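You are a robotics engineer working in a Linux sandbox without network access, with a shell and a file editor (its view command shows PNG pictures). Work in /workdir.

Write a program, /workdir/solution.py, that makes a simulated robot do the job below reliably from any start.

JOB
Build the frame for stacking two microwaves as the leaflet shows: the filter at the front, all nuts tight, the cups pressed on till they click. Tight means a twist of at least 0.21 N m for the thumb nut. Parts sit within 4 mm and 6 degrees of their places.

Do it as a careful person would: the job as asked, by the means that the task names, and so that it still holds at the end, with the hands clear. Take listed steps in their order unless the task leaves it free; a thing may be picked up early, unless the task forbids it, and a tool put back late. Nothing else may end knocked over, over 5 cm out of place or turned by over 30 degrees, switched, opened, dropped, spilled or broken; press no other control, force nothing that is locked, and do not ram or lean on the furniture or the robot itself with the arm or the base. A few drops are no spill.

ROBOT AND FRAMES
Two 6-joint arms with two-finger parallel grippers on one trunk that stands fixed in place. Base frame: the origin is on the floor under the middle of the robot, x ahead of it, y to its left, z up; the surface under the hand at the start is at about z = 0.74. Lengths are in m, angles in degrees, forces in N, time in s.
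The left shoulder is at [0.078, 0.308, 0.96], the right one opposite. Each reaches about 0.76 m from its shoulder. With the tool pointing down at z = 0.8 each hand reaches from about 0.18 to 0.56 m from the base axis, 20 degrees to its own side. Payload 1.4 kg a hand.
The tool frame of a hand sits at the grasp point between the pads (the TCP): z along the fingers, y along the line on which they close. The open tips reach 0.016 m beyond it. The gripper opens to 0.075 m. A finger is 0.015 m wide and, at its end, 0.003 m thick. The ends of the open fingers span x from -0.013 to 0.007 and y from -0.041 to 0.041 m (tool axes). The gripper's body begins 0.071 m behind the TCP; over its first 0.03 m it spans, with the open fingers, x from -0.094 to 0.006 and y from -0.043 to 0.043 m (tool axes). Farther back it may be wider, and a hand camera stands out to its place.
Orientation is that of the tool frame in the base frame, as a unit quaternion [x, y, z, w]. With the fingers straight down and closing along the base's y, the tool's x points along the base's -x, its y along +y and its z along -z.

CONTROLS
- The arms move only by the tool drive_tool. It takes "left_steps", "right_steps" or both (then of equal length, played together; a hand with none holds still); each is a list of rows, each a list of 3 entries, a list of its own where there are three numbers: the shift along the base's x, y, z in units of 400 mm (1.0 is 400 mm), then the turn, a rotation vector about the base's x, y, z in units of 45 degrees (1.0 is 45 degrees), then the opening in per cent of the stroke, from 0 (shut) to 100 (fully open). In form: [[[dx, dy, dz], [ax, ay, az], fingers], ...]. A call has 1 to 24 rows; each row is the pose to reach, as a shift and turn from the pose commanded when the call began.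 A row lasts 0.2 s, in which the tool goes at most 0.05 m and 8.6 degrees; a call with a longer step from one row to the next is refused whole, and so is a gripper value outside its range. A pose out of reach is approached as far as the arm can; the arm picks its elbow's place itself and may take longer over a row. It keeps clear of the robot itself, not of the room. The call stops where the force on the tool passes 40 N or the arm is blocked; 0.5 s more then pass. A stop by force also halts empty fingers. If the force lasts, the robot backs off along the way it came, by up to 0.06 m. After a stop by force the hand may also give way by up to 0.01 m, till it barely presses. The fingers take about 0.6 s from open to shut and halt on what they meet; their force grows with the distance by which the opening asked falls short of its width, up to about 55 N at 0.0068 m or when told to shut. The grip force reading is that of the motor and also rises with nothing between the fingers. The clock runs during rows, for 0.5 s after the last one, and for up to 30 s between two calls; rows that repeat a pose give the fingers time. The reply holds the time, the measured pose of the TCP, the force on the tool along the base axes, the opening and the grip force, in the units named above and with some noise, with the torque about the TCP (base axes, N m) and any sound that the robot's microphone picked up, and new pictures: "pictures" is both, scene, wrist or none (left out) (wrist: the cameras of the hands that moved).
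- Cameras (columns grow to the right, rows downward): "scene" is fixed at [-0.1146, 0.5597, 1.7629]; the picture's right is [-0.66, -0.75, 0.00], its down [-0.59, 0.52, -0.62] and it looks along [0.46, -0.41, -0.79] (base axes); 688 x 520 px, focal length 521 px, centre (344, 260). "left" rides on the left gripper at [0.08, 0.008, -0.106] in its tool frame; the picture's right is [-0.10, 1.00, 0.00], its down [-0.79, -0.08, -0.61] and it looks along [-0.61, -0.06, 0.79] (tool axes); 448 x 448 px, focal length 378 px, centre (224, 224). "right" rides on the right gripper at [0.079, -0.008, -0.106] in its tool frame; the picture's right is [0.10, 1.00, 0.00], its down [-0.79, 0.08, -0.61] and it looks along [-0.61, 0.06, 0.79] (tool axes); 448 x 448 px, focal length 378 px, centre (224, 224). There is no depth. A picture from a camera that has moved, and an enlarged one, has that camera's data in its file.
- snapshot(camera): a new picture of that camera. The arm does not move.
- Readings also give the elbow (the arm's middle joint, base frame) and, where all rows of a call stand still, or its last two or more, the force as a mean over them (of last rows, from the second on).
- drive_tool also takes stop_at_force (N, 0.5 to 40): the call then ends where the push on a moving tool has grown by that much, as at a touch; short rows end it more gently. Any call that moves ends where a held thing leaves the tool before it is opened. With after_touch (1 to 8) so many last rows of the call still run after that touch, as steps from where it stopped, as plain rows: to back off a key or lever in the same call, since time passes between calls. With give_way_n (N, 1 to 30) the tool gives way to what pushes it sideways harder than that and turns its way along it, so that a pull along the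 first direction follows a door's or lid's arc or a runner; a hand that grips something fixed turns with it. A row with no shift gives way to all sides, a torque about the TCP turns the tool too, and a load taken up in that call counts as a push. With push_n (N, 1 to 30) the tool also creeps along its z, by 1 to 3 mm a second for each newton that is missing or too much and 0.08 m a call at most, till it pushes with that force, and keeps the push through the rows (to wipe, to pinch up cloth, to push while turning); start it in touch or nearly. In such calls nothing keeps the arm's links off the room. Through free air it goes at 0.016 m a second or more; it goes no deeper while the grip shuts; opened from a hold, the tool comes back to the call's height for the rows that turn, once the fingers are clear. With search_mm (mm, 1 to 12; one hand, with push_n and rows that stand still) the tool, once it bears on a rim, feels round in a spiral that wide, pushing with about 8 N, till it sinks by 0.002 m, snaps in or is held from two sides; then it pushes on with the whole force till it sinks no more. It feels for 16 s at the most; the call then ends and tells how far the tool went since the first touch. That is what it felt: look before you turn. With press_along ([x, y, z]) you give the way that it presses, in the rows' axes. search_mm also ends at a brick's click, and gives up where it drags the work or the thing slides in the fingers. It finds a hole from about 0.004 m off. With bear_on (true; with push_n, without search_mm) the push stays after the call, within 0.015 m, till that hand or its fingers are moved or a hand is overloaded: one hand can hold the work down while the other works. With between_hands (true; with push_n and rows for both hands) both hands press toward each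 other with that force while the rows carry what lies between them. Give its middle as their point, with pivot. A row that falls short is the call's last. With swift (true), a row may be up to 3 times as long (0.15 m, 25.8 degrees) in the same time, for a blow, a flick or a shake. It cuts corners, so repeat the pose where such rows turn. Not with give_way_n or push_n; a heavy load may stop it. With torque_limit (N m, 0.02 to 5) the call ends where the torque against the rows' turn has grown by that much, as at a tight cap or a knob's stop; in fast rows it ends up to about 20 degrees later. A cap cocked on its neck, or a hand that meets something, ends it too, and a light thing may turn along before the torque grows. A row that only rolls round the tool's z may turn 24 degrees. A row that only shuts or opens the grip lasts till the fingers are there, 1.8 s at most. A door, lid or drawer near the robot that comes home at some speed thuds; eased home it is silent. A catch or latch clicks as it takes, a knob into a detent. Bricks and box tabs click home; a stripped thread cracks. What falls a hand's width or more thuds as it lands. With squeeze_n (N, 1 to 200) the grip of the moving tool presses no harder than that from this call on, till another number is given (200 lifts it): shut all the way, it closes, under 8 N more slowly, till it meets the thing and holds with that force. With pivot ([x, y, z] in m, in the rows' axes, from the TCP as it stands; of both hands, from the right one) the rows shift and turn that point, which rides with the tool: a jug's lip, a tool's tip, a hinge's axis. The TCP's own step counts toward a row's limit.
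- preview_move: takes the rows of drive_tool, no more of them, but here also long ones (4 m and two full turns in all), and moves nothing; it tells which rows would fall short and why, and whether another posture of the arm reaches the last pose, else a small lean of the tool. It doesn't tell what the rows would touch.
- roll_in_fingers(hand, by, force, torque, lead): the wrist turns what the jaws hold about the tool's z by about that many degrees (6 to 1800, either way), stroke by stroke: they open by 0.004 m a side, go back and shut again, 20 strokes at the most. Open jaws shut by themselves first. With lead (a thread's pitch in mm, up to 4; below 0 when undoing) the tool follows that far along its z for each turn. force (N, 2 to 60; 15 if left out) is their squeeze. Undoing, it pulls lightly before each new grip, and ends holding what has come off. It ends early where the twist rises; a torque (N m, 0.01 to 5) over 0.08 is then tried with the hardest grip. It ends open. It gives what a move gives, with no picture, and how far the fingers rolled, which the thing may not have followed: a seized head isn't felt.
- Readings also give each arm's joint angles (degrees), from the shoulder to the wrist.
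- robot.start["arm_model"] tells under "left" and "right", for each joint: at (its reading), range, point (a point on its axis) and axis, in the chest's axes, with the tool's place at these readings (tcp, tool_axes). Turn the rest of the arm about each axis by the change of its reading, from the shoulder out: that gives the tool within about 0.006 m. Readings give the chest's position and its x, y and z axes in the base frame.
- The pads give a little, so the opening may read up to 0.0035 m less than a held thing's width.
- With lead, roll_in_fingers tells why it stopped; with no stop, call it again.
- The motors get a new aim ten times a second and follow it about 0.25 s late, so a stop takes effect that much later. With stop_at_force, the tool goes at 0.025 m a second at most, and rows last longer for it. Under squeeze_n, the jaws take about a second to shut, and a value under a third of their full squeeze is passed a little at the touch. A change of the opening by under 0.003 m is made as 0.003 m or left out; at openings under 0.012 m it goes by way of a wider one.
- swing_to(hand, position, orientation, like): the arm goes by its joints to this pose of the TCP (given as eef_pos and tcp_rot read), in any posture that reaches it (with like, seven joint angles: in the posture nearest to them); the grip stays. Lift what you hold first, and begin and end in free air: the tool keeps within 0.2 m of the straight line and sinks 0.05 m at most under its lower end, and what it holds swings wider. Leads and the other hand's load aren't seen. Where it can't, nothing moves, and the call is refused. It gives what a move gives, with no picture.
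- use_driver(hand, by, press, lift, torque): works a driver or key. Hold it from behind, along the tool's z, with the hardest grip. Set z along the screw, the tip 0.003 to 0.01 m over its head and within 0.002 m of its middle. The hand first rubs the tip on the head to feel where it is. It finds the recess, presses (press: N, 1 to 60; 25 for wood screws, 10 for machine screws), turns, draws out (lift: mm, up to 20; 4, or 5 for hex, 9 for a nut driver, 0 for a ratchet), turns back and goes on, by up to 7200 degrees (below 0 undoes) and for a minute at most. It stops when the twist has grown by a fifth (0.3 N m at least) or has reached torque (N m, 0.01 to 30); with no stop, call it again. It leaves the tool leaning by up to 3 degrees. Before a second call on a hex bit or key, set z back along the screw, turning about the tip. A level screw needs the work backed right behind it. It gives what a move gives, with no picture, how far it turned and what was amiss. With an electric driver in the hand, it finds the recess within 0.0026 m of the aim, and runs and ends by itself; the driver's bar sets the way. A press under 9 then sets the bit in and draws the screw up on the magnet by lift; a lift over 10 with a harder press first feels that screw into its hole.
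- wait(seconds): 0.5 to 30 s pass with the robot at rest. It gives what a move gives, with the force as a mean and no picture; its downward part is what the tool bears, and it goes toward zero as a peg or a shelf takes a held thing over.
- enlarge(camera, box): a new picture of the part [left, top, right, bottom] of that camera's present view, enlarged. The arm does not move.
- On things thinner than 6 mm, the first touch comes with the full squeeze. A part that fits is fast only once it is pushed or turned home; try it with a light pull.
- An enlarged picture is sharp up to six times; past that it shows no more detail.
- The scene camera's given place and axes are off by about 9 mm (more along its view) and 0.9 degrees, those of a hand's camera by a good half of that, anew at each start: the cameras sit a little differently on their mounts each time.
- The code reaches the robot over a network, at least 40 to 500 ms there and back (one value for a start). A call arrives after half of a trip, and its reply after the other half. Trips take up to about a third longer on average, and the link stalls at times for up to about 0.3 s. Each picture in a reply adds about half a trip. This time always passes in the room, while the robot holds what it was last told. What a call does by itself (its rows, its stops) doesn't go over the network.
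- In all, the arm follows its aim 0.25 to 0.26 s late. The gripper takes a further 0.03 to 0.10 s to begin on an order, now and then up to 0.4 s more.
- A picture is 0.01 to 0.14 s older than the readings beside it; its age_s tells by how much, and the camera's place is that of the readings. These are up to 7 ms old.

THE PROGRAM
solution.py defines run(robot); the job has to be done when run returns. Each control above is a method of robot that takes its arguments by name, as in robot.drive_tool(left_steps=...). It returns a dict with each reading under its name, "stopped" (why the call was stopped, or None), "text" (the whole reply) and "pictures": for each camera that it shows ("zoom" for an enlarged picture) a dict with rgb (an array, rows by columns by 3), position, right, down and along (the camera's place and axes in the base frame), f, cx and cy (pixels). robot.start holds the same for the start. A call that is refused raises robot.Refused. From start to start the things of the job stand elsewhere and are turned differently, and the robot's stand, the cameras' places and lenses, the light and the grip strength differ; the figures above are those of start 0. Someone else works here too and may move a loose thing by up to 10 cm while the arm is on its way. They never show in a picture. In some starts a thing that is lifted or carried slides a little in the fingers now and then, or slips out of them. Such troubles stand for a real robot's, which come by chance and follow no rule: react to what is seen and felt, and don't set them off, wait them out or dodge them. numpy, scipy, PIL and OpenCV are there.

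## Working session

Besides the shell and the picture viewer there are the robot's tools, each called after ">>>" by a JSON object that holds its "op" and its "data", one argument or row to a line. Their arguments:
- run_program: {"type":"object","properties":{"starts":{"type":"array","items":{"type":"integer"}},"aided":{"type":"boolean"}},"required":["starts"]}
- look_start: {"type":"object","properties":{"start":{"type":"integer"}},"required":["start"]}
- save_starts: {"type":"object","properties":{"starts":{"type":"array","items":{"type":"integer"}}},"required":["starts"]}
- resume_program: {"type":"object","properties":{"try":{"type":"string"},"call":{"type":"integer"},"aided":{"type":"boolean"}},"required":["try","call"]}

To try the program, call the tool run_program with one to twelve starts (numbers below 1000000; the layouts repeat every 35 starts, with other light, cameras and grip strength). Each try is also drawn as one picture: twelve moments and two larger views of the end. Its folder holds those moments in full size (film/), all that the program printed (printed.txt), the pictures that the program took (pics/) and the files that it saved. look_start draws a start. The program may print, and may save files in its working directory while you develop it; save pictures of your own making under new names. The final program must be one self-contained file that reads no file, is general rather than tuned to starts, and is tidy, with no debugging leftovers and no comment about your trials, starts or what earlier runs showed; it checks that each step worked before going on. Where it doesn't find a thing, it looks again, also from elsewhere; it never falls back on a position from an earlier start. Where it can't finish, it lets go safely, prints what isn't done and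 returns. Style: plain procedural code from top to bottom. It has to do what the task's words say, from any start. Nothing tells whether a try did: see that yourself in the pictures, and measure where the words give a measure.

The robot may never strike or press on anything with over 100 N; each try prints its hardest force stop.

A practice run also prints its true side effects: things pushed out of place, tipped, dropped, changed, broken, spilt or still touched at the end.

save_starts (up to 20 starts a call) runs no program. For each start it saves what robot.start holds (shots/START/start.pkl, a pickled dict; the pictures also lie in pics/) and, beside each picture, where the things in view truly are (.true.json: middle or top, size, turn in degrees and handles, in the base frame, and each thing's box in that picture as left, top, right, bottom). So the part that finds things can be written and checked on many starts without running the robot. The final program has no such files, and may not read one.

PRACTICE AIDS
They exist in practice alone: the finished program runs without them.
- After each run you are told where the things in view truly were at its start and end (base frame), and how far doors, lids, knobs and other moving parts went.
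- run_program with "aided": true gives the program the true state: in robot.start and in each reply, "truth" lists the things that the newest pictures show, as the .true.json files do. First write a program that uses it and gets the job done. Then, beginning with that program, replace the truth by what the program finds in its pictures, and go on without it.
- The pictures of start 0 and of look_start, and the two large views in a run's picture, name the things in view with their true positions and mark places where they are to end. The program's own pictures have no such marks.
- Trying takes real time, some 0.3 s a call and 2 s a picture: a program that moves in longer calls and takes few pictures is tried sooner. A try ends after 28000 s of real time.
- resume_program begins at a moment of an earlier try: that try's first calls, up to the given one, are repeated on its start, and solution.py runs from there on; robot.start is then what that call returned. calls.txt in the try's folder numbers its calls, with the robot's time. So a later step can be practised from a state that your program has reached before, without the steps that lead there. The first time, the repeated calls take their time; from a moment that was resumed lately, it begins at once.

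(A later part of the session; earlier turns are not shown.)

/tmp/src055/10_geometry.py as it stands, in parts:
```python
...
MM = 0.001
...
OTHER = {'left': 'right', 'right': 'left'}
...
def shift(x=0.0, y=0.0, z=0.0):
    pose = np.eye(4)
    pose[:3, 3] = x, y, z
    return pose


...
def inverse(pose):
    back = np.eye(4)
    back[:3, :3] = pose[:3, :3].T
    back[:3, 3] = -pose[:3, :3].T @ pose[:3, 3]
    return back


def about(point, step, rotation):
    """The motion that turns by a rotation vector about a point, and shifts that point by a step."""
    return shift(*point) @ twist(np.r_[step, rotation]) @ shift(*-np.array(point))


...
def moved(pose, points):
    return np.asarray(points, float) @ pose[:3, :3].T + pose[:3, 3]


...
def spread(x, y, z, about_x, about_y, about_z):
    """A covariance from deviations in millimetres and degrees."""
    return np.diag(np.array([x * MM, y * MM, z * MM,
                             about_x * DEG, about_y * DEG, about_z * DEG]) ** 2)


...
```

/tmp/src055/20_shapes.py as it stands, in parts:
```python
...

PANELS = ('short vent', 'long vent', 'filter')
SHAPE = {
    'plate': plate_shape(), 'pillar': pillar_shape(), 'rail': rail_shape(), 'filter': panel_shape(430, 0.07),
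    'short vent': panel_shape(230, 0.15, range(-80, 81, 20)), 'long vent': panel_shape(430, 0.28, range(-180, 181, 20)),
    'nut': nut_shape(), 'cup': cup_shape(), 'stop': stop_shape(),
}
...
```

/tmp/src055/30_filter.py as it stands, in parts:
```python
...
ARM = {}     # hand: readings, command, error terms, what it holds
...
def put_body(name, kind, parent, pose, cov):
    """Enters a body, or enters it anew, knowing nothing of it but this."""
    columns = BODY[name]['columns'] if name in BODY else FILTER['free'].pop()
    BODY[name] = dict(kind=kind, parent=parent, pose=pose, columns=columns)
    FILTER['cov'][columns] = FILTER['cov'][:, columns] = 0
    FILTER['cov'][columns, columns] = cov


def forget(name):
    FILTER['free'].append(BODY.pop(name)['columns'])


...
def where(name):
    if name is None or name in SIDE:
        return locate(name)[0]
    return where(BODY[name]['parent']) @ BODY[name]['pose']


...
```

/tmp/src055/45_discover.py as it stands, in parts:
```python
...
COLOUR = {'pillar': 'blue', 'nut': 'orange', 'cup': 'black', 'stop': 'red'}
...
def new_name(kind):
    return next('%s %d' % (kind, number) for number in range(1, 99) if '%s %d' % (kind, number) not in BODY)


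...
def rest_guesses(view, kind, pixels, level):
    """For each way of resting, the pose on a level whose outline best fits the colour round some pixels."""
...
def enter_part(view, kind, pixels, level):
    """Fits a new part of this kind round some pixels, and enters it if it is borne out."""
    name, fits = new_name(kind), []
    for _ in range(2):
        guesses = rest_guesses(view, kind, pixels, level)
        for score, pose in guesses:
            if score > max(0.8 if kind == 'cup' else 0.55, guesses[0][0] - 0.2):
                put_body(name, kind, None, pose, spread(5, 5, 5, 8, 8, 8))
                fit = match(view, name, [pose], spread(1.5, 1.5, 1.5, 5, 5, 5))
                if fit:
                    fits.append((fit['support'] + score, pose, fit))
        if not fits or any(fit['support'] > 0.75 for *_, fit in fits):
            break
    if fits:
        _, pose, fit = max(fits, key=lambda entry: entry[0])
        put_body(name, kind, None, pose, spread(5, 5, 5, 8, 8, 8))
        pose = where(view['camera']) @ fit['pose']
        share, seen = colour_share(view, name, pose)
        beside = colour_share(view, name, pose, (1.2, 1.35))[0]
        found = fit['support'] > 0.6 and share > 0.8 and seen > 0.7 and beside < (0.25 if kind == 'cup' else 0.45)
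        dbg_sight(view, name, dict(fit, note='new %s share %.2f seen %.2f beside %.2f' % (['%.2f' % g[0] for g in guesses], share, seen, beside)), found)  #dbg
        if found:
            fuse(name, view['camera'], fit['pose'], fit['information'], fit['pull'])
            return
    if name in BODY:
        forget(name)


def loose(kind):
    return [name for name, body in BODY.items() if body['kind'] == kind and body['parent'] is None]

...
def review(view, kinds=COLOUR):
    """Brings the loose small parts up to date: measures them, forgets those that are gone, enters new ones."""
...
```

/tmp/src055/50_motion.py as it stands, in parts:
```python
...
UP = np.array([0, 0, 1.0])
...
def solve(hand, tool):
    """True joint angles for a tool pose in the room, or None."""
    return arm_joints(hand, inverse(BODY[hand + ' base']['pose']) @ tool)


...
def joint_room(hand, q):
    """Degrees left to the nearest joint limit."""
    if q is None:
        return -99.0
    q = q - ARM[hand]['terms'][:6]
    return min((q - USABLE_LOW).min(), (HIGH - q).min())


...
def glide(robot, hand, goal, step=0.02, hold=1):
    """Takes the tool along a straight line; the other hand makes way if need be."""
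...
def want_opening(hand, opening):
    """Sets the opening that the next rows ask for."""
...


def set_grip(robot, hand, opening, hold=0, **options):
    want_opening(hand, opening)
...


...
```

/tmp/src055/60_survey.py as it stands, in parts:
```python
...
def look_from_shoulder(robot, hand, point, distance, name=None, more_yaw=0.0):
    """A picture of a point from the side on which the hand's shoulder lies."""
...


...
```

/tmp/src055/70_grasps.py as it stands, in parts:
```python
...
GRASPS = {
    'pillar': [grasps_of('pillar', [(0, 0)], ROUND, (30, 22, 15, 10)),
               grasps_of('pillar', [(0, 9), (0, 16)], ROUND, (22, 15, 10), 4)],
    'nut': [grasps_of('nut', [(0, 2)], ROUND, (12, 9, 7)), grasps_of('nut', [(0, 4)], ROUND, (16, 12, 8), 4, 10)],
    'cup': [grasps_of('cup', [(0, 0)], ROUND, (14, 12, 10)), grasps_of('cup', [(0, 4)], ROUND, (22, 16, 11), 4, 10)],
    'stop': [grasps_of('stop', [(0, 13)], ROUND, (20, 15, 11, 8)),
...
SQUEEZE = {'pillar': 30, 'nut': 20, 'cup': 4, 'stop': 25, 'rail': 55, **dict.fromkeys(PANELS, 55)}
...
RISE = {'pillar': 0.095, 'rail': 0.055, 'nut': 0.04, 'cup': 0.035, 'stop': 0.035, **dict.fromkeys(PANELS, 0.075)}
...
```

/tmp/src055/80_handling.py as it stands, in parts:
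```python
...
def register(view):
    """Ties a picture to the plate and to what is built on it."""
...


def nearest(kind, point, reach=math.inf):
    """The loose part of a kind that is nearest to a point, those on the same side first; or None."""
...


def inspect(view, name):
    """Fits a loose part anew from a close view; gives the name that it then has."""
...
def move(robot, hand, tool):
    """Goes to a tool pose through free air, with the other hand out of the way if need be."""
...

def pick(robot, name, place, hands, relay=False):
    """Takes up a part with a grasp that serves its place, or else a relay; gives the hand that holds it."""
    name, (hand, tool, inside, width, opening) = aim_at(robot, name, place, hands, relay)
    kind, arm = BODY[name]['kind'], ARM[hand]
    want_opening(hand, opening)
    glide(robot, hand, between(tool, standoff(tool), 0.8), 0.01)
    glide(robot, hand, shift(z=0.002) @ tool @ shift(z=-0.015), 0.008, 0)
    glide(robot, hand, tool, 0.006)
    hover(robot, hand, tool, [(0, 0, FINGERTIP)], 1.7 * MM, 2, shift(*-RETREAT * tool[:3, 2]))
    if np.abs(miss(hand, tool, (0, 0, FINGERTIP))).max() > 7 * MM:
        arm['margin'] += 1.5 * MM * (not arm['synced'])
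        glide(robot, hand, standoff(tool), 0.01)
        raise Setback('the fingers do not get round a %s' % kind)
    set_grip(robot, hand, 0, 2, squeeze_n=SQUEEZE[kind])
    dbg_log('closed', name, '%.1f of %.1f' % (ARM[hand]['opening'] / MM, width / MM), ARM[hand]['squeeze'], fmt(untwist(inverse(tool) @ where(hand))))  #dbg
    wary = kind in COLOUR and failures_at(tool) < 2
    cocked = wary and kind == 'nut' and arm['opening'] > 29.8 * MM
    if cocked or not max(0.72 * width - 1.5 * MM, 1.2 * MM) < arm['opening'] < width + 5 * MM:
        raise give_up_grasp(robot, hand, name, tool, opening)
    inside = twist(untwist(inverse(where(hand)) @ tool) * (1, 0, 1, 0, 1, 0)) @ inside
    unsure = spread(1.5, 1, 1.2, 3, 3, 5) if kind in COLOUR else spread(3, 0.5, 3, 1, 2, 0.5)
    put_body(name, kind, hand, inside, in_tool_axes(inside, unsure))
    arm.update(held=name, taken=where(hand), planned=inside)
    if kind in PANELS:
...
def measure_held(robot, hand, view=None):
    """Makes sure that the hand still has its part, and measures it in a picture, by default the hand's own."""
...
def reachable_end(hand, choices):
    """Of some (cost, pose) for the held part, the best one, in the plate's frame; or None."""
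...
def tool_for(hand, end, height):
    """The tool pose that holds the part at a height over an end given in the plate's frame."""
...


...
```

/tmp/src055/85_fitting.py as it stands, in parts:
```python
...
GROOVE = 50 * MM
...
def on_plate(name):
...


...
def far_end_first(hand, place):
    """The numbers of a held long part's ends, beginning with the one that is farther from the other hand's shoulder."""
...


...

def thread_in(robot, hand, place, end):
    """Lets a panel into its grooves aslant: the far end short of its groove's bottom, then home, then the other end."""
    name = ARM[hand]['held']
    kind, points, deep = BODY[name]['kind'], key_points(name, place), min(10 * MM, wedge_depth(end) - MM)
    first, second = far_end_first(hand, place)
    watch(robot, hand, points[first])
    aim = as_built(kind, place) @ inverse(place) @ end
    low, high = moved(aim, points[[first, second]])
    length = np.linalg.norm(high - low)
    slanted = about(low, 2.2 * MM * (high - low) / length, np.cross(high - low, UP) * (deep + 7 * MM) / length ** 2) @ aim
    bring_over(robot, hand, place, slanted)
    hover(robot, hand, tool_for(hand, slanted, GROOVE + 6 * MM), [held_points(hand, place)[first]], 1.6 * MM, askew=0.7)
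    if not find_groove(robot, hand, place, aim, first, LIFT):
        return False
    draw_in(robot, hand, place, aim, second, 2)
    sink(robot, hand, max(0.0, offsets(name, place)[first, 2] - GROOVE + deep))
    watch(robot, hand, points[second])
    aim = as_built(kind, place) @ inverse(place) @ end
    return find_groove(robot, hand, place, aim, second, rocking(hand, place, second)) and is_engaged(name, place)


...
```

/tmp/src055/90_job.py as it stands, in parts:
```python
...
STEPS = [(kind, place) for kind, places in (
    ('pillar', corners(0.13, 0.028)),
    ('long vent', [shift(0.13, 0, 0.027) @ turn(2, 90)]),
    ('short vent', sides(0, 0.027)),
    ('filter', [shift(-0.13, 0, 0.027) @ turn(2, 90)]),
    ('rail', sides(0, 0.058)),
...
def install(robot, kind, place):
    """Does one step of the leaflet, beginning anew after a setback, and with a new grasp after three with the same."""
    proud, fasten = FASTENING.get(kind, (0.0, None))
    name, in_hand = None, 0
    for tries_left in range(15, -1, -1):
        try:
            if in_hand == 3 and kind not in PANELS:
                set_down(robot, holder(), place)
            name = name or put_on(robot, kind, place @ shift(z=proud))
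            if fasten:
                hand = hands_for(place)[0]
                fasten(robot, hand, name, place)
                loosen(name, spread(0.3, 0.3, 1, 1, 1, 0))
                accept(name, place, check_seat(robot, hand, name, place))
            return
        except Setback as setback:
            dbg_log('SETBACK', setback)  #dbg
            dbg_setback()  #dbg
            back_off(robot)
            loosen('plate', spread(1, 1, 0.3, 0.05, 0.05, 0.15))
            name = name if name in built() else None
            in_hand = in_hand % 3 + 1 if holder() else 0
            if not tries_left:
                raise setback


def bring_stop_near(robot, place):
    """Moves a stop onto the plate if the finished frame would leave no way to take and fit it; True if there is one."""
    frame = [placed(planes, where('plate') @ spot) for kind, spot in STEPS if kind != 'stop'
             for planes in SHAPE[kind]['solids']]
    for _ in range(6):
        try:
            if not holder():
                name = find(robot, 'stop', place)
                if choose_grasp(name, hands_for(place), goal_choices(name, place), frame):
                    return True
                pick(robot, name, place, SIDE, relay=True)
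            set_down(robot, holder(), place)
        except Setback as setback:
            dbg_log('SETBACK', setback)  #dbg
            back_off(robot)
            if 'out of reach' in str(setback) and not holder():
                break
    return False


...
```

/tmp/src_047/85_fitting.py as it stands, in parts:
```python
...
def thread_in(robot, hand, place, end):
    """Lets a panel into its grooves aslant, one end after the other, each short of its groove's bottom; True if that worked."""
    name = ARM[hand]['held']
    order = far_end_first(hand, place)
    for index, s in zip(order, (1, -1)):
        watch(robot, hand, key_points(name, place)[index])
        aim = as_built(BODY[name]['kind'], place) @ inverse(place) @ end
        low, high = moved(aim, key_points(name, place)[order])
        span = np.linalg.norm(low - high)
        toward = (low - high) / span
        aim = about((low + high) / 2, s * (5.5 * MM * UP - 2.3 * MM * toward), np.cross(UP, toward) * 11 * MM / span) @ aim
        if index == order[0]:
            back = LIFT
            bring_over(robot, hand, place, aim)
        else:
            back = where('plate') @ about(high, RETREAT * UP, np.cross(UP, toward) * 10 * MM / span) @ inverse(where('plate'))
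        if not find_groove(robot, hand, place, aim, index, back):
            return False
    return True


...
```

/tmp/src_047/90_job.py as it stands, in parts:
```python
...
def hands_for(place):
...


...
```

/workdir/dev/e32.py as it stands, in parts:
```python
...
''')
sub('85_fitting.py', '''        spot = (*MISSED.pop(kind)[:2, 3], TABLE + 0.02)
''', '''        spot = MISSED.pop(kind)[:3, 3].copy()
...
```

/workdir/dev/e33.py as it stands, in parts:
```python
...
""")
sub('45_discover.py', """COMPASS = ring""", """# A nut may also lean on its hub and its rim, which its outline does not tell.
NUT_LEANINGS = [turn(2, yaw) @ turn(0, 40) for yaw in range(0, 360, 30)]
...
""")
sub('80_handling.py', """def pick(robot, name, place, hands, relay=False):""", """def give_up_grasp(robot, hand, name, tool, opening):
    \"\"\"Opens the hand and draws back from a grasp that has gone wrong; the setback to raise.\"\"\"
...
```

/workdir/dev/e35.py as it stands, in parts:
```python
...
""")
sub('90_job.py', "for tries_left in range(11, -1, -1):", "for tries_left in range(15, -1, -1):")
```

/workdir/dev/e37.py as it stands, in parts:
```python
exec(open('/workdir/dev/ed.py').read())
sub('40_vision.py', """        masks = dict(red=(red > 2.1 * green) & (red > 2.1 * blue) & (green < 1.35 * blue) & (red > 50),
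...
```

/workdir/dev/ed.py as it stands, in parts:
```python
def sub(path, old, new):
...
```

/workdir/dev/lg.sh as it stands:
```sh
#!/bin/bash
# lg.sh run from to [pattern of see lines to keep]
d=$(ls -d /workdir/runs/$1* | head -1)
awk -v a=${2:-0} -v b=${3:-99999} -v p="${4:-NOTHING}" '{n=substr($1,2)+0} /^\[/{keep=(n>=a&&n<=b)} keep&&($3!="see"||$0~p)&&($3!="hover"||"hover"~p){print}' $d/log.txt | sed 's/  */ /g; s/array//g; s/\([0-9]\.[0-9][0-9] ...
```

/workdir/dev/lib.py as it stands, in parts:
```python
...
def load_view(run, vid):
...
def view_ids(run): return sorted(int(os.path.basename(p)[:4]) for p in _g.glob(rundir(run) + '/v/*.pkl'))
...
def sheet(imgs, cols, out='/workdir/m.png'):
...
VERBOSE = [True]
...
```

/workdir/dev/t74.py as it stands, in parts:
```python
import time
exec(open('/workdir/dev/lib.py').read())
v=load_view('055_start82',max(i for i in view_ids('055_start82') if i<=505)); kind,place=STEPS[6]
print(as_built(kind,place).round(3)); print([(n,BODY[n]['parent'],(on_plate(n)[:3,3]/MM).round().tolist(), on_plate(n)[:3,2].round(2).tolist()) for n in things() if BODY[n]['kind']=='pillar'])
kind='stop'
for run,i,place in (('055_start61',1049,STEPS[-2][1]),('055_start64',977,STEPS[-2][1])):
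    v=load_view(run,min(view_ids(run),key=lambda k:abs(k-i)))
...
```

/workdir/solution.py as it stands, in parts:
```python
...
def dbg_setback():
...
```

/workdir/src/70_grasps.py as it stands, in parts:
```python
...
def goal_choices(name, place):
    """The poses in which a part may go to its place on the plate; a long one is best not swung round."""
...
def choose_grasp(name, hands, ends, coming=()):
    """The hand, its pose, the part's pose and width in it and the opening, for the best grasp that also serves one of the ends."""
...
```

View /workdir/m.png

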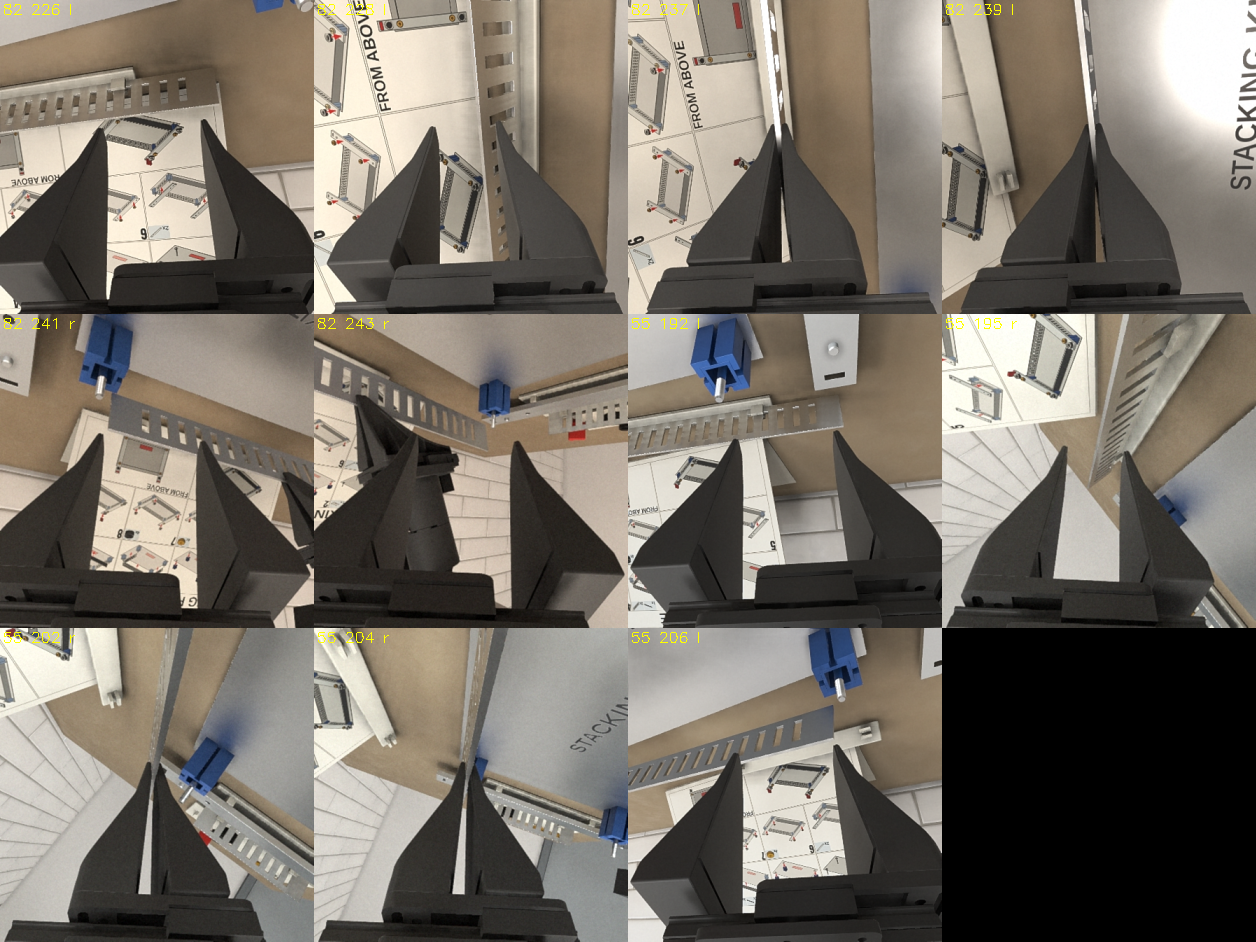

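```bash
cd /workdir; cat > dev/e38.py <<'EOF'
exec(open('/workdir/dev/ed.py').read())
sub('80_handling.py', '''def pick(robot, name, place, hands, relay=False):''', '''def squared(kind, inside, width, opening):
    """The pose and width of a part in the shut fingers, which turn a block flat between them unless it jams."""
    sizes = np.ptp(SHAPE[kind]['corners'], axis=0)
    alike = np.abs(inside[1, :3]) * (np.abs(opening - sizes) < 2.5 * MM)
    axis = np.argmax(alike)
    if kind not in ('pillar', 'stop') or not 0.6 < alike[axis] < 0.99:
        return inside, width
    across = np.cross(inside[:3, axis] * np.sign(inside[1, axis]), (0, 1, 0))
    return about(inside[:3, 3], np.zeros(3), across / np.linalg.norm(across) * math.acos(alike[axis])) @ inside, sizes[axis]


def lean_panel(robot, hand, tool, lean):
    """Tips a panel on the edge of its stand, so that shutting the fingers won't shove the stand back; gives the tool's pose then."""
    way = 0.046 * lean - 0.005 * np.linalg.norm(lean) * UP
    for share, opening in ((0.4, 0.02), (1.0, 0.013)):
        want_opening(hand, opening)
        glide(robot, hand, shift(*share * way) @ tool, 0.004)
    return shift(*way) @ tool


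def pick(robot, name, place, hands, relay=False):''')
sub('80_handling.py', '''    set_grip(robot, hand, 0, 2, squeeze_n=SQUEEZE[kind])
''', '''    lean = (tool @ inside)[:3, 2] * (1, 1, 0)
    if kind == 'long vent' and -0.8 < lean[0] < -0.52:
        tool = lean_panel(robot, hand, tool, lean)
    set_grip(robot, hand, 0, 2, squeeze_n=SQUEEZE[kind])
''')
sub('80_handling.py', '''    wary = kind in COLOUR and''', '''    inside, width = squared(kind, inside, width, arm['opening'])
    wary = kind in COLOUR and''')
sub('80_handling.py', '''    forget(name)
    register(view)
    review(view, [kind])
''', '''    forget(name)
    register(view)
    view['expected'] = [(kind, pose)]
    review(view, [kind])
''')
sub('45_discover.py', '''        guesses = rest_guesses(view, kind, pixels, level)
''', '''        guesses = rest_guesses(view, kind, pixels, level)
        guesses += [(guesses[0][0] - 0.05, pose) for other, pose in view.get('expected', ())
                    if other == kind == 'stop' and np.linalg.norm((pose - guesses[0][1])[:3, 3]) < 0.03]
''')
sub('90_job.py', '''    """Moves a stop onto the plate if the finished frame would leave no way to take and fit it; True if there is one."""''',
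 '''    """Moves a stop onto the plate if it would be hard to get at once the frame stands; True if that is not, or no longer, so."""''')
sub('90_job.py', '''                if choose_grasp(name, hands_for(place), goal_choices(name, place), frame):
''', '''                behind = on_plate(name)[0, 3] > 0.24 and abs(on_plate(name)[1, 3]) < 0.42
                if not behind and choose_grasp(name, hands_for(place), goal_choices(name, place), frame):
''')
EOF
python3 dev/e38.py; cat > dev/t76.py <<'EOF'
import traceback
exec(open('/workdir/dev/lib.py').read())
v=load_view('055_start82',505); hand='right'; name=ARM[hand]['held']; kind,place=STEPS[6]
measure_held(None,hand,v)
end=reachable_end(hand,goal_choices(name,place))
def watch(*a): pass
def send(*a,**k): raise SystemExit('sent')
_pf=postures_for
def postures_for(hand,tools):
    print([(t[:3,3].round(3).tolist(), None if solve(hand,t) is None else solve(hand,t).round().tolist()) for t in tools]); return _pf(hand,tools)
try: thread_in(None,hand,place,end)
except BaseException as e: print(repr(e))
VERBOSE[0]=True
for k in range(3):
    v=load_view('055_start64',965); n='stop 2'; print(where(n)[:3,3].round(3), where(n)[:3,0].round(2)); n=inspect(v,n); print('->',where(n)[:3,3].round(3), where(n)[:3,0].round(2))
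for c,w,o,g in GRASPS['stop'][0]:
    if abs(w-0.029)<0.001:
        i,w2=squared('stop',inverse(g),w,0.0133); print(inverse(g)[1,:3].round(2),i[1,:3].round(2),w2); break
EOF
python3 dev/t76.py 2>&1 | cut -c1-900 | grep -v "see.*\(plate\|pillar\|nut\|cup\|rail\|vent\|filter\)"; sed -n 1,110p dev/harness.py | grep -n "def checkpoint" -A22; cat dev/build.py | head -30
```

```text
[([0.495, -0.141, 0.863], [18.0, 62.0, 38.0, 76.0, 92.0, 17.0]), ([0.497, -0.141, 0.863], [18.0, 69.0, 24.0, 85.0, 91.0, 16.0]), ([0.497, -0.141, 0.86], [18.0, 69.0, 26.0, 83.0, 91.0, 16.0]), ([0.497, -0.141, 0.857], [18.0, 68.0, 28.0, 82.0, 91.0, 16.0]), ([0.497, -0.141, 0.854], [18.0, 68.0, 29.0, 81.0, 91.0, 16.0])]
Setback('a pose is out of reach')
Traceback (most recent call last):
  File "/workdir/dev/t76.py", line 15, in <module>
    v=load_view('055_start64',965); n='stop 2'; print(where(n)[:3,3].round(3), where(n)[:3,0].round(2)); n=inspect(v,n); print('->',where(n)[:3,3].round(3), where(n)[:3,0].round(2))
                                                      ~~~~~^^^
  File "<string>", line 434, in where
KeyError: 'stop 2'
39:def checkpoint(robot, tag):
40-    call(robot, 'wait', seconds=0.5); os.makedirs('ck', exist_ok=True)
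41-    pickle.dump(dict(state=state(), n=DBG['n'], t=DBG['t']), open('ck/%04d_t%d_%s.pkl' % (DBG['n'], round(DBG['t'] * 10), tag.replace(' ', '_')), 'wb')); log('CHECKPOINT', tag, 'real %.0f' % (time.time() - DBG['t0']))
42-def resumed(robot):
43-    if robot.start.get('t', 0) < 0.2: return False
44-    DBG['resumed'] = True
45-    import glob
46-    for f in sorted(glob.glob('/workdir/runs/*/ck/*.pkl'), reverse=True):
47-        if '_t%d_' % round(robot.start['t'] * 10) not in f and ('_t' in os.path.basename(f)[4:6] or not f.startswith('/workdir/runs/038')): continue
48-        c = pickle.load(open(f, 'rb'))
49-        if abs(c['t'] - robot.start['t']) > 0.3 or any(np.abs(a['read'][:3, 3] - robot.start[h + '_eef_pos']).max() > 0.003 for h, a in c['state']['ARM'].items()): continue
50-        restore(c['state']); DBG['n'] = c['n']; DBG['t'] = c['t']; take_readings(robot.start)
51-        log('RESUMED', f, c['t'], robot.start['t']); return True
52-    raise RuntimeError('no checkpoint')
53-def truths(name, src=None):
54-    tr = DBG['truth'] if src is None else src
55-    tr = tr['things'] if isinstance(tr, dict) else tr
56-    return [t for t in tr if t['name'] == name]
57-def dbg_log(*a): log(*a)
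58-def dbg_hover(hand, goal, off): log('   hover', (off / MM).round(1).tolist(), '%.2f' % angle_between(where(hand), goal))
59-def dbg_parts():
60-    log('PARTS', [len(loose(k)) for k in COLOUR], '; '.join('%s %s T%.0f' % (n, (where(n)[:3, 3] / MM).round().astype(int).tolist(), math.degrees(math.acos(min(1, where(n)[2, 2])))) for n in sorted(things())))
61-DBG['setbacks'] = 0; DBG['max_setbacks'] = 99
import sys, glob, re
parts = sorted(glob.glob('/workdir/src/*.py'))
src = ''.join(open(p).read() for p in parts)
if sys.argv[1] == 'final':
    src = re.sub(r',\n\s+dbg=\(.*\)\)  #dbg\n', ')\n', src)
    src = ''.join(l for l in src.splitlines(True) if not l.rstrip().endswith('#dbg')).rstrip() + '\n'
else:
    src += open('/workdir/dev/harness.py').read()
    for extra in sys.argv[1:]:
        if extra != 'dev': src += '\n' + open('/workdir/dev/' + extra + '.py').read()
open('/workdir/solution.py', 'w').write(src); compile(src, 'solution.py', 'exec'); print(len(src.splitlines()), 'lines')
```

```bash
cd /workdir; cat > dev/e39.py <<'EOF'
exec(open('/workdir/dev/ed.py').read())
sub('85_fitting.py', '''def thread_in(robot, hand, place, end):''', '''def aslant(pose, ends, deep):
    """A panel's pose with the first of its ends a little short of its place, and the second raised over that depth."""
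    low, high = moved(pose, ends)
    length = np.linalg.norm(high - low)
    return about(low, 2.2 * MM * (high - low) / length, np.cross(high - low, UP) * (deep + 7 * MM) / length ** 2) @ pose


def thread_in(robot, hand, place, end):''')
sub('85_fitting.py', '''    first, second = far_end_first(hand, place)
    watch(robot, hand, points[first])
''', '''    order = far_end_first(hand, place)
    first, second = max((order, order[::-1]), key=lambda ends: min(3.0, joint_room(
        hand, solve(hand, tool_for(hand, aslant(end, points[ends], deep), GROOVE + 0.02)))))
    watch(robot, hand, points[first])
''')
sub('85_fitting.py', '''    low, high = moved(aim, points[[first, second]])
    length = np.linalg.norm(high - low)
    slanted = about(low, 2.2 * MM * (high - low) / length, np.cross(high - low, UP) * (deep + 7 * MM) / length ** 2) @ aim
''', '''    slanted = aslant(aim, points[[first, second]], deep)
''')
sub('85_fitting.py', "aslant: the far end short of its groove's bottom, then home, then the other end.", "aslant: one end short of its groove's bottom, then home, then the other end.")
EOF
python3 dev/e39.py; sed -i "s/n='stop 2'; /n=nearest('stop',np.array([0.72,0.43,0.76])); /" dev/t76.py; python3 dev/t76.py 2>&1 | cut -c1-500 | grep -v "see.*\(plate\|pillar\|nut\|cup\|rail\|vent\|filter\)"; cat > dev/x_pick.py <<'EOF'
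def fit_long(robot, hand, place, end):
    move(robot, hand, tool_for(hand, end, RISE['long vent'])); measure_held(robot, hand)
    look_from_shoulder(robot, OTHER[hand], (0.72, -0.05, 0.75), 0.3)
    raise RuntimeError('enough')
def park(robot, hand, _p=park):
    if not ARM[hand]['held']: _p(robot, hand)
EOF
python3 dev/build.py dev x_pick; sed -n 221,222p runs/055_start82/calls.txt
```

```text
[([0.494, -0.141, 0.863], [19.0, 54.0, 52.0, 65.0, 93.0, 17.0]), ([0.495, -0.141, 0.862], [19.0, 52.0, 57.0, 61.0, 94.0, 17.0]), ([0.495, -0.141, 0.859], [19.0, 52.0, 58.0, 61.0, 94.0, 17.0]), ([0.495, -0.141, 0.856], [19.0, 52.0, 58.0, 60.0, 94.0, 17.0]), ([0.495, -0.141, 0.853], [19.0, 52.0, 59.0, 59.0, 94.0, 17.0])]
SystemExit('sent')
[ 0.424 -0.027  0.768] [1. 0. 0.]
-> [ 0.424 -0.027  0.768] [1. 0. 0.]
[ 0.424 -0.027  0.768] [1. 0. 0.]
-> [ 0.424 -0.027  0.768] [1. 0. 0.]
[ 0.424 -0.027  0.768] [1. 0. 0.]
-> [ 0.424 -0.027  0.768] [1. 0. 0.]
[-0.87  0.5   0.  ] [-1.  0.  0.] 0.0132
2859 lines
221 486.2 s wait
222 488.2 s drive_tool
```

```bash
cd /workdir; cat > dev/t77.py <<'EOF'
exec(open('/workdir/dev/lib.py').read())
for k in range(3):
    VERBOSE[0]=False
    v=load_view('055_start64',963); review(v,['stop']); n=nearest('stop',np.array([0.72,0.43,0.76]),0.1); p=where(n); print(p[:3,3].round(3), p[:3,0].round(2))
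    v=load_view('055_start64',965); n=new_name('stop'); put_body(n,'stop',None,p,spread(2,2,2,2,2,2)); VERBOSE[0]=True
    n=inspect(v,n); print('->',where(n)[:3,3].round(3), where(n)[:3,0].round(2))
EOF
python3 dev/t77.py 2>&1 | cut -c1-200 | grep -v "see.*\(plate\|pillar\|nut\|cup\|rail\|vent\|filter\)"
```

```text
[0.727 0.429 0.764] [-0.23  0.97  0.  ]
  see 0965 stop 2 True sup 0.89 n 141 sur 0.4 (1.64 0.72 0.00 | 1.08 -0.12 0.10) new ['0.82', '0.71', '0.61', '0.48', '0.77'] share 0.91 seen 1.00 beside 0.00
-> [0.726 0.431 0.764] [-0.24  0.97  0.01]
[0.728 0.43  0.763] [-0.24  0.97 -0.01]
  see 0965 stop 2 True sup 0.88 n 140 sur 0.5 (1.23 1.63 1.17 | -1.25 -0.90 -0.46) new ['0.90', '0.68', '0.60', '0.48', '0.85'] share 0.91 seen 1.00 beside 0.00
-> [0.726 0.431 0.764] [-0.23  0.97  0.01]
[0.727 0.429 0.764] [-0.23  0.97  0.  ]
  see 0965 stop 2 True sup 0.89 n 142 sur 0.4 (1.59 0.69 0.07 | 0.99 -0.22 0.10) new ['0.72', '0.70', '0.65', '0.47', '0.67'] share 0.91 seen 1.00 beside 0.00
-> [0.726 0.431 0.764] [-0.24  0.97  0.01]
```

>>> {"op": "resume_program", "data": {
  "try": "055_start82",
  "call": 221,
  "aided": false
}}

```text
start 82: the program ran to its end; ended at 534 s after 23 calls; force stops 0; side effects: stack vent back is still touched; picture: runs/056_start82/film.png
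truly, at the start (base frame, m): stacking plate middle [0.49, 0.092, 0.781], turned -88.0 degrees; air filter middle [0.267, 0.011, 0.772], turned -92.0 degrees; short vent panel middle [0.469, 0.492, 0.772], turned 1.0 degrees; top rail middle [0.478, 0.417, 0.768], turned -89.0 degrees; rear stop middle [0.546, 0.557, 0.772], turned -27.0 degrees; corner pillar middle [0.326, 0.775, 0.765], turned 120.0 degrees; corner pillar middle [0.511, 0.732, 0.765], turned 46.0 degrees; long vent panel middle [0.717, 0.068, 0.772], turned -92.0 degrees; short vent panel middle [0.504, -0.295, 0.772], turned -1.0 degrees; top rail middle [0.514, -0.22, 0.768], turned -91.0 degrees; rear stop middle [0.441, -0.525, 0.764], turned -141.0 degrees; corner pillar middle [0.503, -0.544, 0.765], turned 13.0 degrees; corner pillar middle [0.72, -0.464, 0.765], turned 8.0 degrees; thumb nut middle [0.275, 0.635, 0.755], turned -165.0 degrees; foot cup middle [0.454, 0.628, 0.757], turned -89.0 degrees; thumb nut middle [0.374, 0.64, 0.755], turned 36.0 degrees
truly, at the end (base frame, m): stacking plate middle [0.49, 0.092, 0.781], turned -88.0 degrees; air filter middle [0.267, 0.011, 0.772], turned -92.0 degrees; short vent panel middle [0.469, 0.492, 0.772], turned 1.0 degrees; top rail middle [0.478, 0.417, 0.768], turned -89.0 degrees; rear stop middle [0.546, 0.557, 0.772], turned -27.0 degrees; corner pillar middle [0.352, 0.317, 0.769], turned 92.0 degrees; corner pillar middle [0.611, 0.327, 0.769], turned 2.0 degrees; long vent panel middle [0.622, 0.094, 0.846], turned -88.0 degrees; short vent panel middle [0.504, -0.295, 0.772], turned -1.0 degrees; top rail middle [0.514, -0.22, 0.768], turned -91.0 degrees; rear stop middle [0.441, -0.525, 0.764], turned -141.0 degrees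; corner pillar middle [0.367, -0.143, 0.769], turned 2.0 degrees; corner pillar middle [0.628, -0.133, 0.769], turned 2.0 degrees; thumb nut middle [0.275, 0.635, 0.755], turned -165.0 degrees; foot cup middle [0.454, 0.628, 0.757], turned -89.0 degrees; thumb nut middle [0.374, 0.64, 0.755], turned 36.0 degrees
```

```bash
cd /workdir; bash dev/lg.sh 056_start82 0 999 vent | grep -v "^ \|Traceback" | head -24; python3 - <<'EOF'
exec(open('/workdir/dev/lib.py').read())
ims=[]
for j in view_ids('056_start82')[-4:]:
    v=load_view('056_start82',j); im=np.ascontiguousarray(v['rgb']); im=cv2.resize(im,None,fx=0.7,fy=0.7,interpolation=cv2.INTER_AREA)
    cv2.putText(im,'%d %s'%(j,v['camera'][0]),(2,14),0,0.5,(255,255,0),1); ims.append(im)
sheet(ims,4)
EOF
echo; bash dev/lg.sh 055_start32 985 1000 stop | head -24; echo; bash dev/lg.sh 055_start30 936 950 stop | head; echo;  bash dev/lg.sh 055_start55 74 121 "see.*pillar" | head -40
```

```text
[221 486s] RESUMED /workdir/runs/055_start82/ck/0221_t4862_5_long_vent.pkl 486.2 486.2
[222 487s] CHECKPOINT 5 long vent real 995
[224 490s] see 0224 right long vent 1 OK sup 0.78 n 509 sur 0.9 (-2.10 2.17 -0.56 | 0.13 0.18 -0.20) rank 0
[227 498s] FOLLOW left 150.0 0.91 n 22 sur 1.1 (0.32 0.84 0.53 | 0.03 -0.10 0.22)
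[227 498s] see 0227 left long vent 1 OK sup 0.88 n 475 sur 3.5 (-0.42 1.03 2.50 | -0.43 0.16 -0.53) rank 0
[227 498s] grasp long vent 1 34 16.1 ('left', 'steep 44', 3, 'lean 42', ([-4., 0., 23.]), ([15., 74., 50., 14., 83., 99.]))
[229 504s] see 0229 left long vent 1 OK sup 0.96 n 326 sur 1.9 (-1.43 -0.44 3.91 | -4.17 0.15 -0.28) rank 1
[229 504s] grasp long vent 1 34 14.7 ('left', 'steep 43', 3, 'lean 36', ([-4., 0., 23.]), ([ 15., 75., 46., 19., 83., 100.]))
[236 516s] closed long vent 1 2.7 of 3.0 52.7 (3.31 -8.17 -2.99 | 0.44 -0.05 0.22)
[236 516s] draw out 0.06 0.03 0.21 [-0.64 0.02 0. ]
[238 521s] lifted [ -6.03 5.96 -32.37] [-25.72 -5.17 17.72] [ 0.1 0. -3.2]
[239 522s] see 0239 left long vent 1 OK sup 0.96 n 114 sur 0.0 (0.21 -0.19 -1.65 | -0.53 -0.65 0.36) rank 0
[241 526s] see 0241 left long vent 1 OK sup 0.96 n 114 sur 0.0 (0.32 -0.10 -2.64 | 0.13 -1.02 0.12) rank 0
RuntimeError: enough


[985 2409s] see 0985 left stop 2 OK sup 0.74 n 149 sur 2.2 (-1.10 0.14 1.04 | 1.23 3.10 5.87) rank 0
[987 2414s] see 0987 left stop 2 OK sup 0.74 n 163 sur 1.8 (-0.18 -0.12 -0.02 | 0.08 -0.03 0.84) rank 0
[989 2418s] see 0989 left stop 2 OK sup 0.83 n 162 sur 1.4 (5.19 -0.23 1.08 | 0.08 9.37 0.13) rank 2
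[989 2418s] at [[-2.2, -0.1, 21.4]] [ 1.1 -0.7 0.5]
[990 2421s] REPLY drive_tool None ['left hand out of reach, approached as far as the arm can: row 4 (row 4: the arm is stretched; short by 0.00 m and 
[991 2422s] REPLY drive_tool None ['left hand out of reach, approached as far as the arm can: row 1 (row 1: the arm is stretched; short by 0.00 m and 
[992 2423s] REPLY drive_tool None ['left hand out of reach, approached as far as the arm can: row 1 (row 1: the arm is stretched; short by 0.00 m and 
[993 2424s] REPLY drive_tool None ['left hand out of reach, approached as far as the arm can: row 1 (row 1: the arm is stretched; short by 0.00 m and 
[994 2426s] at [[-2.1, -0.7, 10.0]] [6.8 0. 2.1]
[994 2426s] SETBACK a pose is out of reach

[937 2220s] see 0937 left stop 2 OK sup 0.78 n 92 sur 1.0 (-0.28 -0.63 -2.29 | -0.28 6.59 2.99) new ['0.95', '0.93', '0.67', '0.48'] share 1.00 seen 1
[937 2220s] grasp stop 2 2 10.6 ('left', 'steep 53', 29, 'lean 0', ([10., 0., 26.]), ([-76., 14., 152., 6., 38., -80.]))
[939 2239s] see 0939 left stop 2 OK sup 0.63 n 136 sur 1.7 (-2.86 1.03 -2.18 | 3.09 2.92 -11.84) new ['0.90', '0.76', '0.66', '0.60'] share 0.87 seen 
[939 2239s] grasp stop 2 2 9.9 ('left', 'steep 50', 29, 'lean 0', ([10., 0., 26.]), ([-77., 9., 154., 6., 42., -75.]))
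[944 2263s] closed stop 2 0.0 of 29.0 0.1 (3.08 -2.04 0.90 | 0.07 0.39 -0.23)
[946 2267s] SETBACK a stop is not held properly
[948 2271s] see 0948 left stop 2 OK sup 0.89 n 98 sur 2.2 (7.89 2.57 -1.13 | 1.33 6.20 9.20) new ['0.98', '0.89', '0.86', '0.86'] share 1.00 seen 1.00
[948 2271s] grasp stop 2 2 inf None
[948 2271s] grasp stop 2 216 inf None
[950 2285s] see 0950 left stop 2 OK sup 0.85 n 135 sur 0.7 (2.93 -0.31 -0.59 | -0.40 1.79 1.01) new ['0.99', '0.93', '0.90', '0.88'] share 1.00 seen 1

[74 148s] CHECKPOINT 1 pillar real 247
[74 148s] grasp stop 2 2 5.5 ('left', 'steep 47', 35, 'lean 0', ([ 9., 0., 27.]), ([-22., 46., 94., 11., 128., 49.]))
[74 148s] grasp stop 1 2 7.5 ('right', 'steep 60', 35, 'lean 0', ([11., 0., 22.]), ([-27., 74., 47., 33., 146., 59.]))
[74 148s] grasp pillar 4 8 4.2 ('left', 'steep 52', 40, 'lean 0', ([-0., 0., 11.]), ([-18., 73., 49., 20., 51., -38.]))
[76 156s] see 0076 left pillar 4 BAD sup 0.54 n 167 sur 2.4 (-1.28 -2.26 1.91 | -5.84 -17.49 -1.98) new ['0.80', '0.75'] share 0.97 seen 0.58 beside 0
[76 156s] see 0076 left pillar 4 OK sup 0.65 n 195 sur 1.2 (1.84 2.43 3.66 | 1.77 -2.79 -5.46) new ['0.91', '0.82'] share 0.88 seen 0.88 beside 0.00
[76 156s] SETBACK a pillar is not where it was
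[76 156s] grasp pillar 4 8 6.9 ('left', 'steep 58', 40, 'lean 0', ([ 0., 0., 29.]), ([-24., 73., 49., 11., 52., -30.]))
[78 160s] see 0078 left pillar 4 BAD sup 0.68 n 265 sur 1.7 (-1.82 5.13 -2.15 | -8.79 -0.61 -4.63) new ['0.67', '0.61'] share 0.77 seen 1.00 beside 0.
[78 160s] see 0078 left pillar 4 BAD sup 0.57 n 289 sur 1.2 (3.44 2.80 0.97 | 4.95 4.10 -1.31) new ['0.66', '0.51'] share 0.84 seen 1.00 beside 0.00
[78 160s] see 0078 left pillar 4 OK sup 0.78 n 208 sur 1.3 (-2.13 4.30 -1.80 | -4.24 0.54 5.51) new ['0.97', '0.95'] share 1.00 seen 1.00 beside 0.00
[78 160s] grasp pillar 4 8 9.7 ('left', 'steep 57', 49, 'lean 0', ([14., 0., 34.]), ([-21., 73., 48., 9., 62., -23.]))
[80 166s] see 0080 left pillar 4 BAD sup 0.55 n 277 sur 1.5 (3.13 -1.02 -0.47 | -1.57 -9.32 -5.99) new ['0.56', '0.54'] share 0.94 seen 0.77 beside 0.
[80 166s] see 0080 left pillar 4 OK sup 0.71 n 243 sur 1.3 (0.56 5.67 -0.53 | -0.89 0.28 -6.02) new ['1.01', '0.89'] share 1.00 seen 1.00 beside 0.00
[80 166s] see 0080 left pillar 5 BAD sup 0.57 n 205 sur 1.6 (-1.59 3.13 0.03 | 0.26 -7.18 -8.93) new ['0.61', '0.46'] share 0.77 seen 1.00 beside 0.03
[80 166s] see 0080 left pillar 5 BAD sup 0.74 n 186 sur 2.6 (-2.81 3.05 -2.22 | 8.38 -4.39 17.49) new ['0.75', '0.56'] share 1.00 seen 0.33 beside 0.0
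[80 166s] grasp pillar 4 8 10.1 ('left', 'steep 61', 49, 'lean 0', ([ 0., -0., 30.]), ([ -7., 79., 43., 2., 117., 17.]))
[82 173s] see 0082 left pillar 4 OK sup 0.72 n 292 sur 0.8 (-0.82 -1.18 -2.84 | -3.78 1.95 0.63) new ['0.71', '0.71'] share 0.84 seen 0.77 beside 0.00
[82 173s] see 0082 left pillar 5 BAD sup 0.40 n 62 sur 0.7 (0.22 0.64 -0.57 | 1.11 0.44 -0.14) 
[82 173s] SETBACK a pillar is not where it was
[82 173s] grasp pillar 4 8 5.7 ('left', 'steep 51', 40, 'lean 0', ([ 7., 0., 35.]), ([ -5., 70., 49., 20., 123., 31.]))
[84 179s] see 0084 left pillar 4 BAD sup 0.69 n 258 sur 1.1 (-3.77 2.35 1.77 | 3.16 2.94 1.73) new ['0.50', '0.47'] share 0.77 seen 1.00 beside 0.00
[84 179s] see 0084 left pillar 4 BAD sup 0.41 n 176 sur 2.0 (-5.97 1.06 -3.64 | -8.66 -6.70 -3.13) new ['0.59', '0.58'] share 1.00 seen 1.00 beside 0.
[84 179s] see 0084 left pillar 4 OK sup 0.87 n 239 sur 2.3 (10.89 -2.76 -4.06 | -0.66 0.62 -0.17) new ['0.91', '0.89'] share 1.00 seen 1.00 beside 0.0
[84 179s] SETBACK a pillar is not where it was
[84 179s] grasp pillar 4 8 9.0 ('left', 'steep 56', 49, 'lean 0', ([ 7., 0., 36.]), ([ -8., 72., 49., 8., 116., 20.]))
[86 184s] see 0086 left pillar 4 OK sup 0.63 n 167 sur 3.1 (-12.00 0.61 -2.39 | 4.73 -15.38 -2.44) new ['0.84', '0.70'] share 1.00 seen 0.77 beside 0.
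[86 184s] grasp pillar 4 8 7.8 ('left', 'steep 49', 49, 'lean 0', ([ 0., 0., 25.]), ([-14., 68., 57., 8., 89., 4.]))
[88 188s] see 0088 left pillar 4 BAD sup 0.57 n 290 sur 1.9 (4.42 -3.20 1.66 | 0.19 12.18 2.37) new ['0.72', '0.57'] share 0.68 seen 1.00 beside 0.03
[88 188s] see 0088 left pillar 4 OK sup 0.66 n 203 sur 1.7 (0.31 7.85 -1.58 | -1.85 -2.61 4.65) new ['0.82', '0.77'] share 1.00 seen 1.00 beside 0.12
[88 188s] see 0088 left pillar 5 OK sup 0.98 n 257 sur 2.3 (3.87 8.74 -1.55 | 8.24 -4.00 -5.43) new ['0.83', '0.81'] share 1.00 seen 1.00 beside 0.00
[88 188s] grasp pillar 5 8 9.1 ('left', 'steep 56', 49, 'lean 0', ([ 7., 0., 36.]), ([ -8., 73., 48., 8., 116., 19.]))
[90 194s] see 0090 left pillar 4 BAD sup 0.26 n 247 sur 3.9 (-1.42 -1.47 -0.31 | -0.97 1.17 -0.18) 
[90 194s] see 0090 left pillar 5 BAD sup 0.65 n 254 sur 1.3 (3.16 0.95 3.77 | 0.66 7.30 0.92) new ['0.81', '0.73'] share 0.90 seen 0.64 beside 0.00
[90 194s] see 0090 left pillar 5 OK sup 0.74 n 234 sur 2.3 (-1.82 3.50 -0.86 | -2.96 11.38 13.31) new ['0.79', '0.62'] share 1.00 seen 0.77 beside 0.0
[90 194s] grasp pillar 5 8 7.2 ('left', 'steep 46', 49, 'lean 0', ([ 0., 0., 27.]), ([-13., 71., 48., 16., 90., 3.]))
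[92 199s] see 0092 left pillar 4 OK sup 0.61 n 223 sur 4.2 (2.62 0.67 -1.01 | 0.05 -0.27 0.17) 
[92 199s] see 0092 left pillar 5 OK sup 0.99 n 242 sur 0.5 (-0.88 -0.70 0.85 | -0.95 -0.57 2.64) new ['1.08', '0.93'] share 1.00 seen 1.00 beside 0.00
[92 199s] grasp pillar 5 8 9.1 ('left', 'steep 56', 49, 'lean 0', ([ 7., 0., 36.]), ([ -8., 73., 48., 8., 116., 19.]))
[97 213s] closed pillar 5 42.1 of 49.0 31.6 (-1.62 0.25 -0.26 | 0.29 0.08 0.25)
```

View /workdir/m.png

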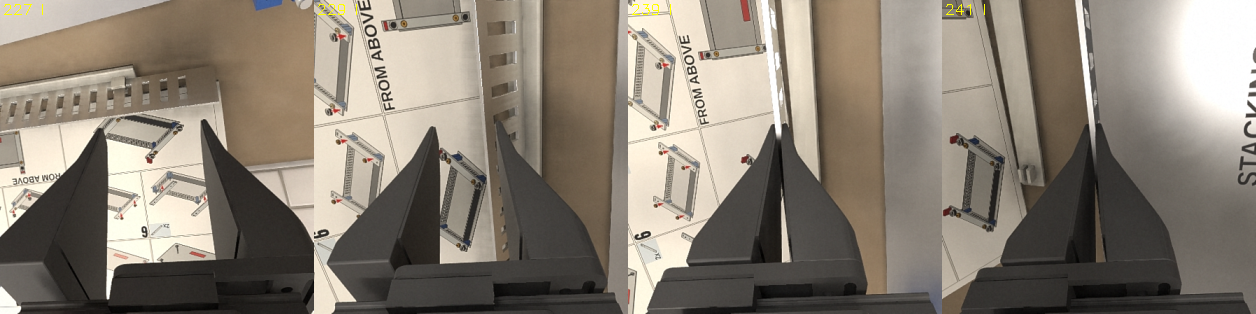

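```bash
cd /workdir; cat > dev/e40.py <<'EOF'
exec(open('/workdir/dev/ed.py').read())
sub('45_discover.py', "if other == kind == 'stop' and np", "if other == kind and np")
sub('80_handling.py', "    view['expected'] = [(kind, pose)]\n", "    view['expected'] = [(kind, pose)] if kind in BLOCKS else []\n")
sub('80_handling.py', "if kind not in ('pillar', 'stop') or", "if kind not in BLOCKS or")
sub('20_shapes.py', "PANELS = ('short vent', 'long vent', 'filter')\n", "PANELS = ('short vent', 'long vent', 'filter')\nBLOCKS = ('pillar', 'stop')\n")
sub('90_job.py', """            dbg_setback()  #dbg
""", """            dbg_setback()  #dbg
            print('Setback: %s.' % setback)
""")
EOF
python3 dev/e40.py; python3 dev/build.py dev; timeout 100 python3 dev/smoke.py | grep -v "in top"; python3 dev/t77.py | grep -e "->"; python3 dev/build.py final; python3 - <<'EOF'
import ast, builtins, symtable, time
src=open('/workdir/solution.py').read(); t=time.time(); g={}; exec(compile(src,'s','exec'),g); print('import %.1fs'%(time.time()-t))
def walk(t):
    for s in t.get_symbols():
        if s.is_global() and s.is_referenced() and s.get_name() not in g and not hasattr(builtins,s.get_name()): print('UNDEFINED',s.get_name(),t.get_name())
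        if t.get_type()=='function' and s.is_local() and s.is_assigned() and not s.is_referenced() and not s.get_name().startswith('_') and not any(c.lookup(s.get_name()) for c in t.get_children() if s.get_name() in c.get_identifiers()): print('unused',s.get_name(),t.get_name())
    for c in t.get_children(): walk(c)
walk(symtable.symtable(src,'s','exec'))
print(max(map(len,src.splitlines())), 'dbg' in src, 'open(' in src); print(src[:900])
EOF
cp solution.py /tmp/final057.py; cp -r src /tmp/src057
```

```text
2854 lines
unused: ['json', 'truths']
start ok [0.24   0.4927 0.975 ] [0.2403, 0.4937, 0.9767]
-> [0.726 0.431 0.764] [-0.24  0.97  0.01]
-> [0.726 0.431 0.764] [-0.23  0.97  0.01]
-> [0.726 0.431 0.764] [-0.24  0.97  0.01]
2746 lines
import 2.5s
UNDEFINED x top
UNDEFINED y top
UNDEFINED s top
UNDEFINED i top
UNDEFINED z top
UNDEFINED a top
UNDEFINED b top
UNDEFINED thick top
UNDEFINED link top
UNDEFINED yaw top
UNDEFINED kind top
UNDEFINED cost top
UNDEFINED rest top
UNDEFINED yaws top
UNDEFINED twin top
UNDEFINED places top
UNDEFINED place top
unused radius filling
unused quarter pillar_shape
unused body stop_shape
unused frames arm_solids
unused s arm_solids
unused pose body_solids
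unused middles colour_share
unused steps colour_share
unused middle rest_guesses
unused ends evidence_in
unused scatter long_guess
unused before send
unused drop obstacles
unused offset plan
unused hinge leanings
unused goals dead_ends
unused grasps dead_ends
unused cost relay_choices
unused others relay_choices
unused hand follow_plate
unused scale measure_held
unused twists steer
unused heading fit_small
unused point pressing_pose
133 False False
"""Builds the stacking frame for two microwaves with two soft arms.

One Kalman filter holds the errors of both arms and cameras and the pose of
every part. Edge models of the parts, fitted to the pictures, feed it.
Lengths are in metres, joint angles in degrees, poses are 4 x 4 matrices.
"""
import contextlib
import math

import cv2
import numpy as np
from scipy.ndimage import gaussian_filter1d
from scipy.spatial import ConvexHull
from scipy.spatial.transform import Rotation

MM = 0.001
DEG = math.pi / 180
TABLE = 0.74
SIDE = {'left': 1, 'right': -1}
OTHER = {'left': 'right', 'right': 'left'}
RANDOM = np.random.default_rng(1)


# ---------------------------------------------------------------- poses

def shift(x=0.0, y=0.0, z=0.0):
    pose = np.eye(4)
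    pose[:3, 3] = x, y, z
    return pose


def turn(axis, degrees):
    i, j = (axis + 1) % 3, (axis + 2) % 3
    pose = np.eye(4)
    
```

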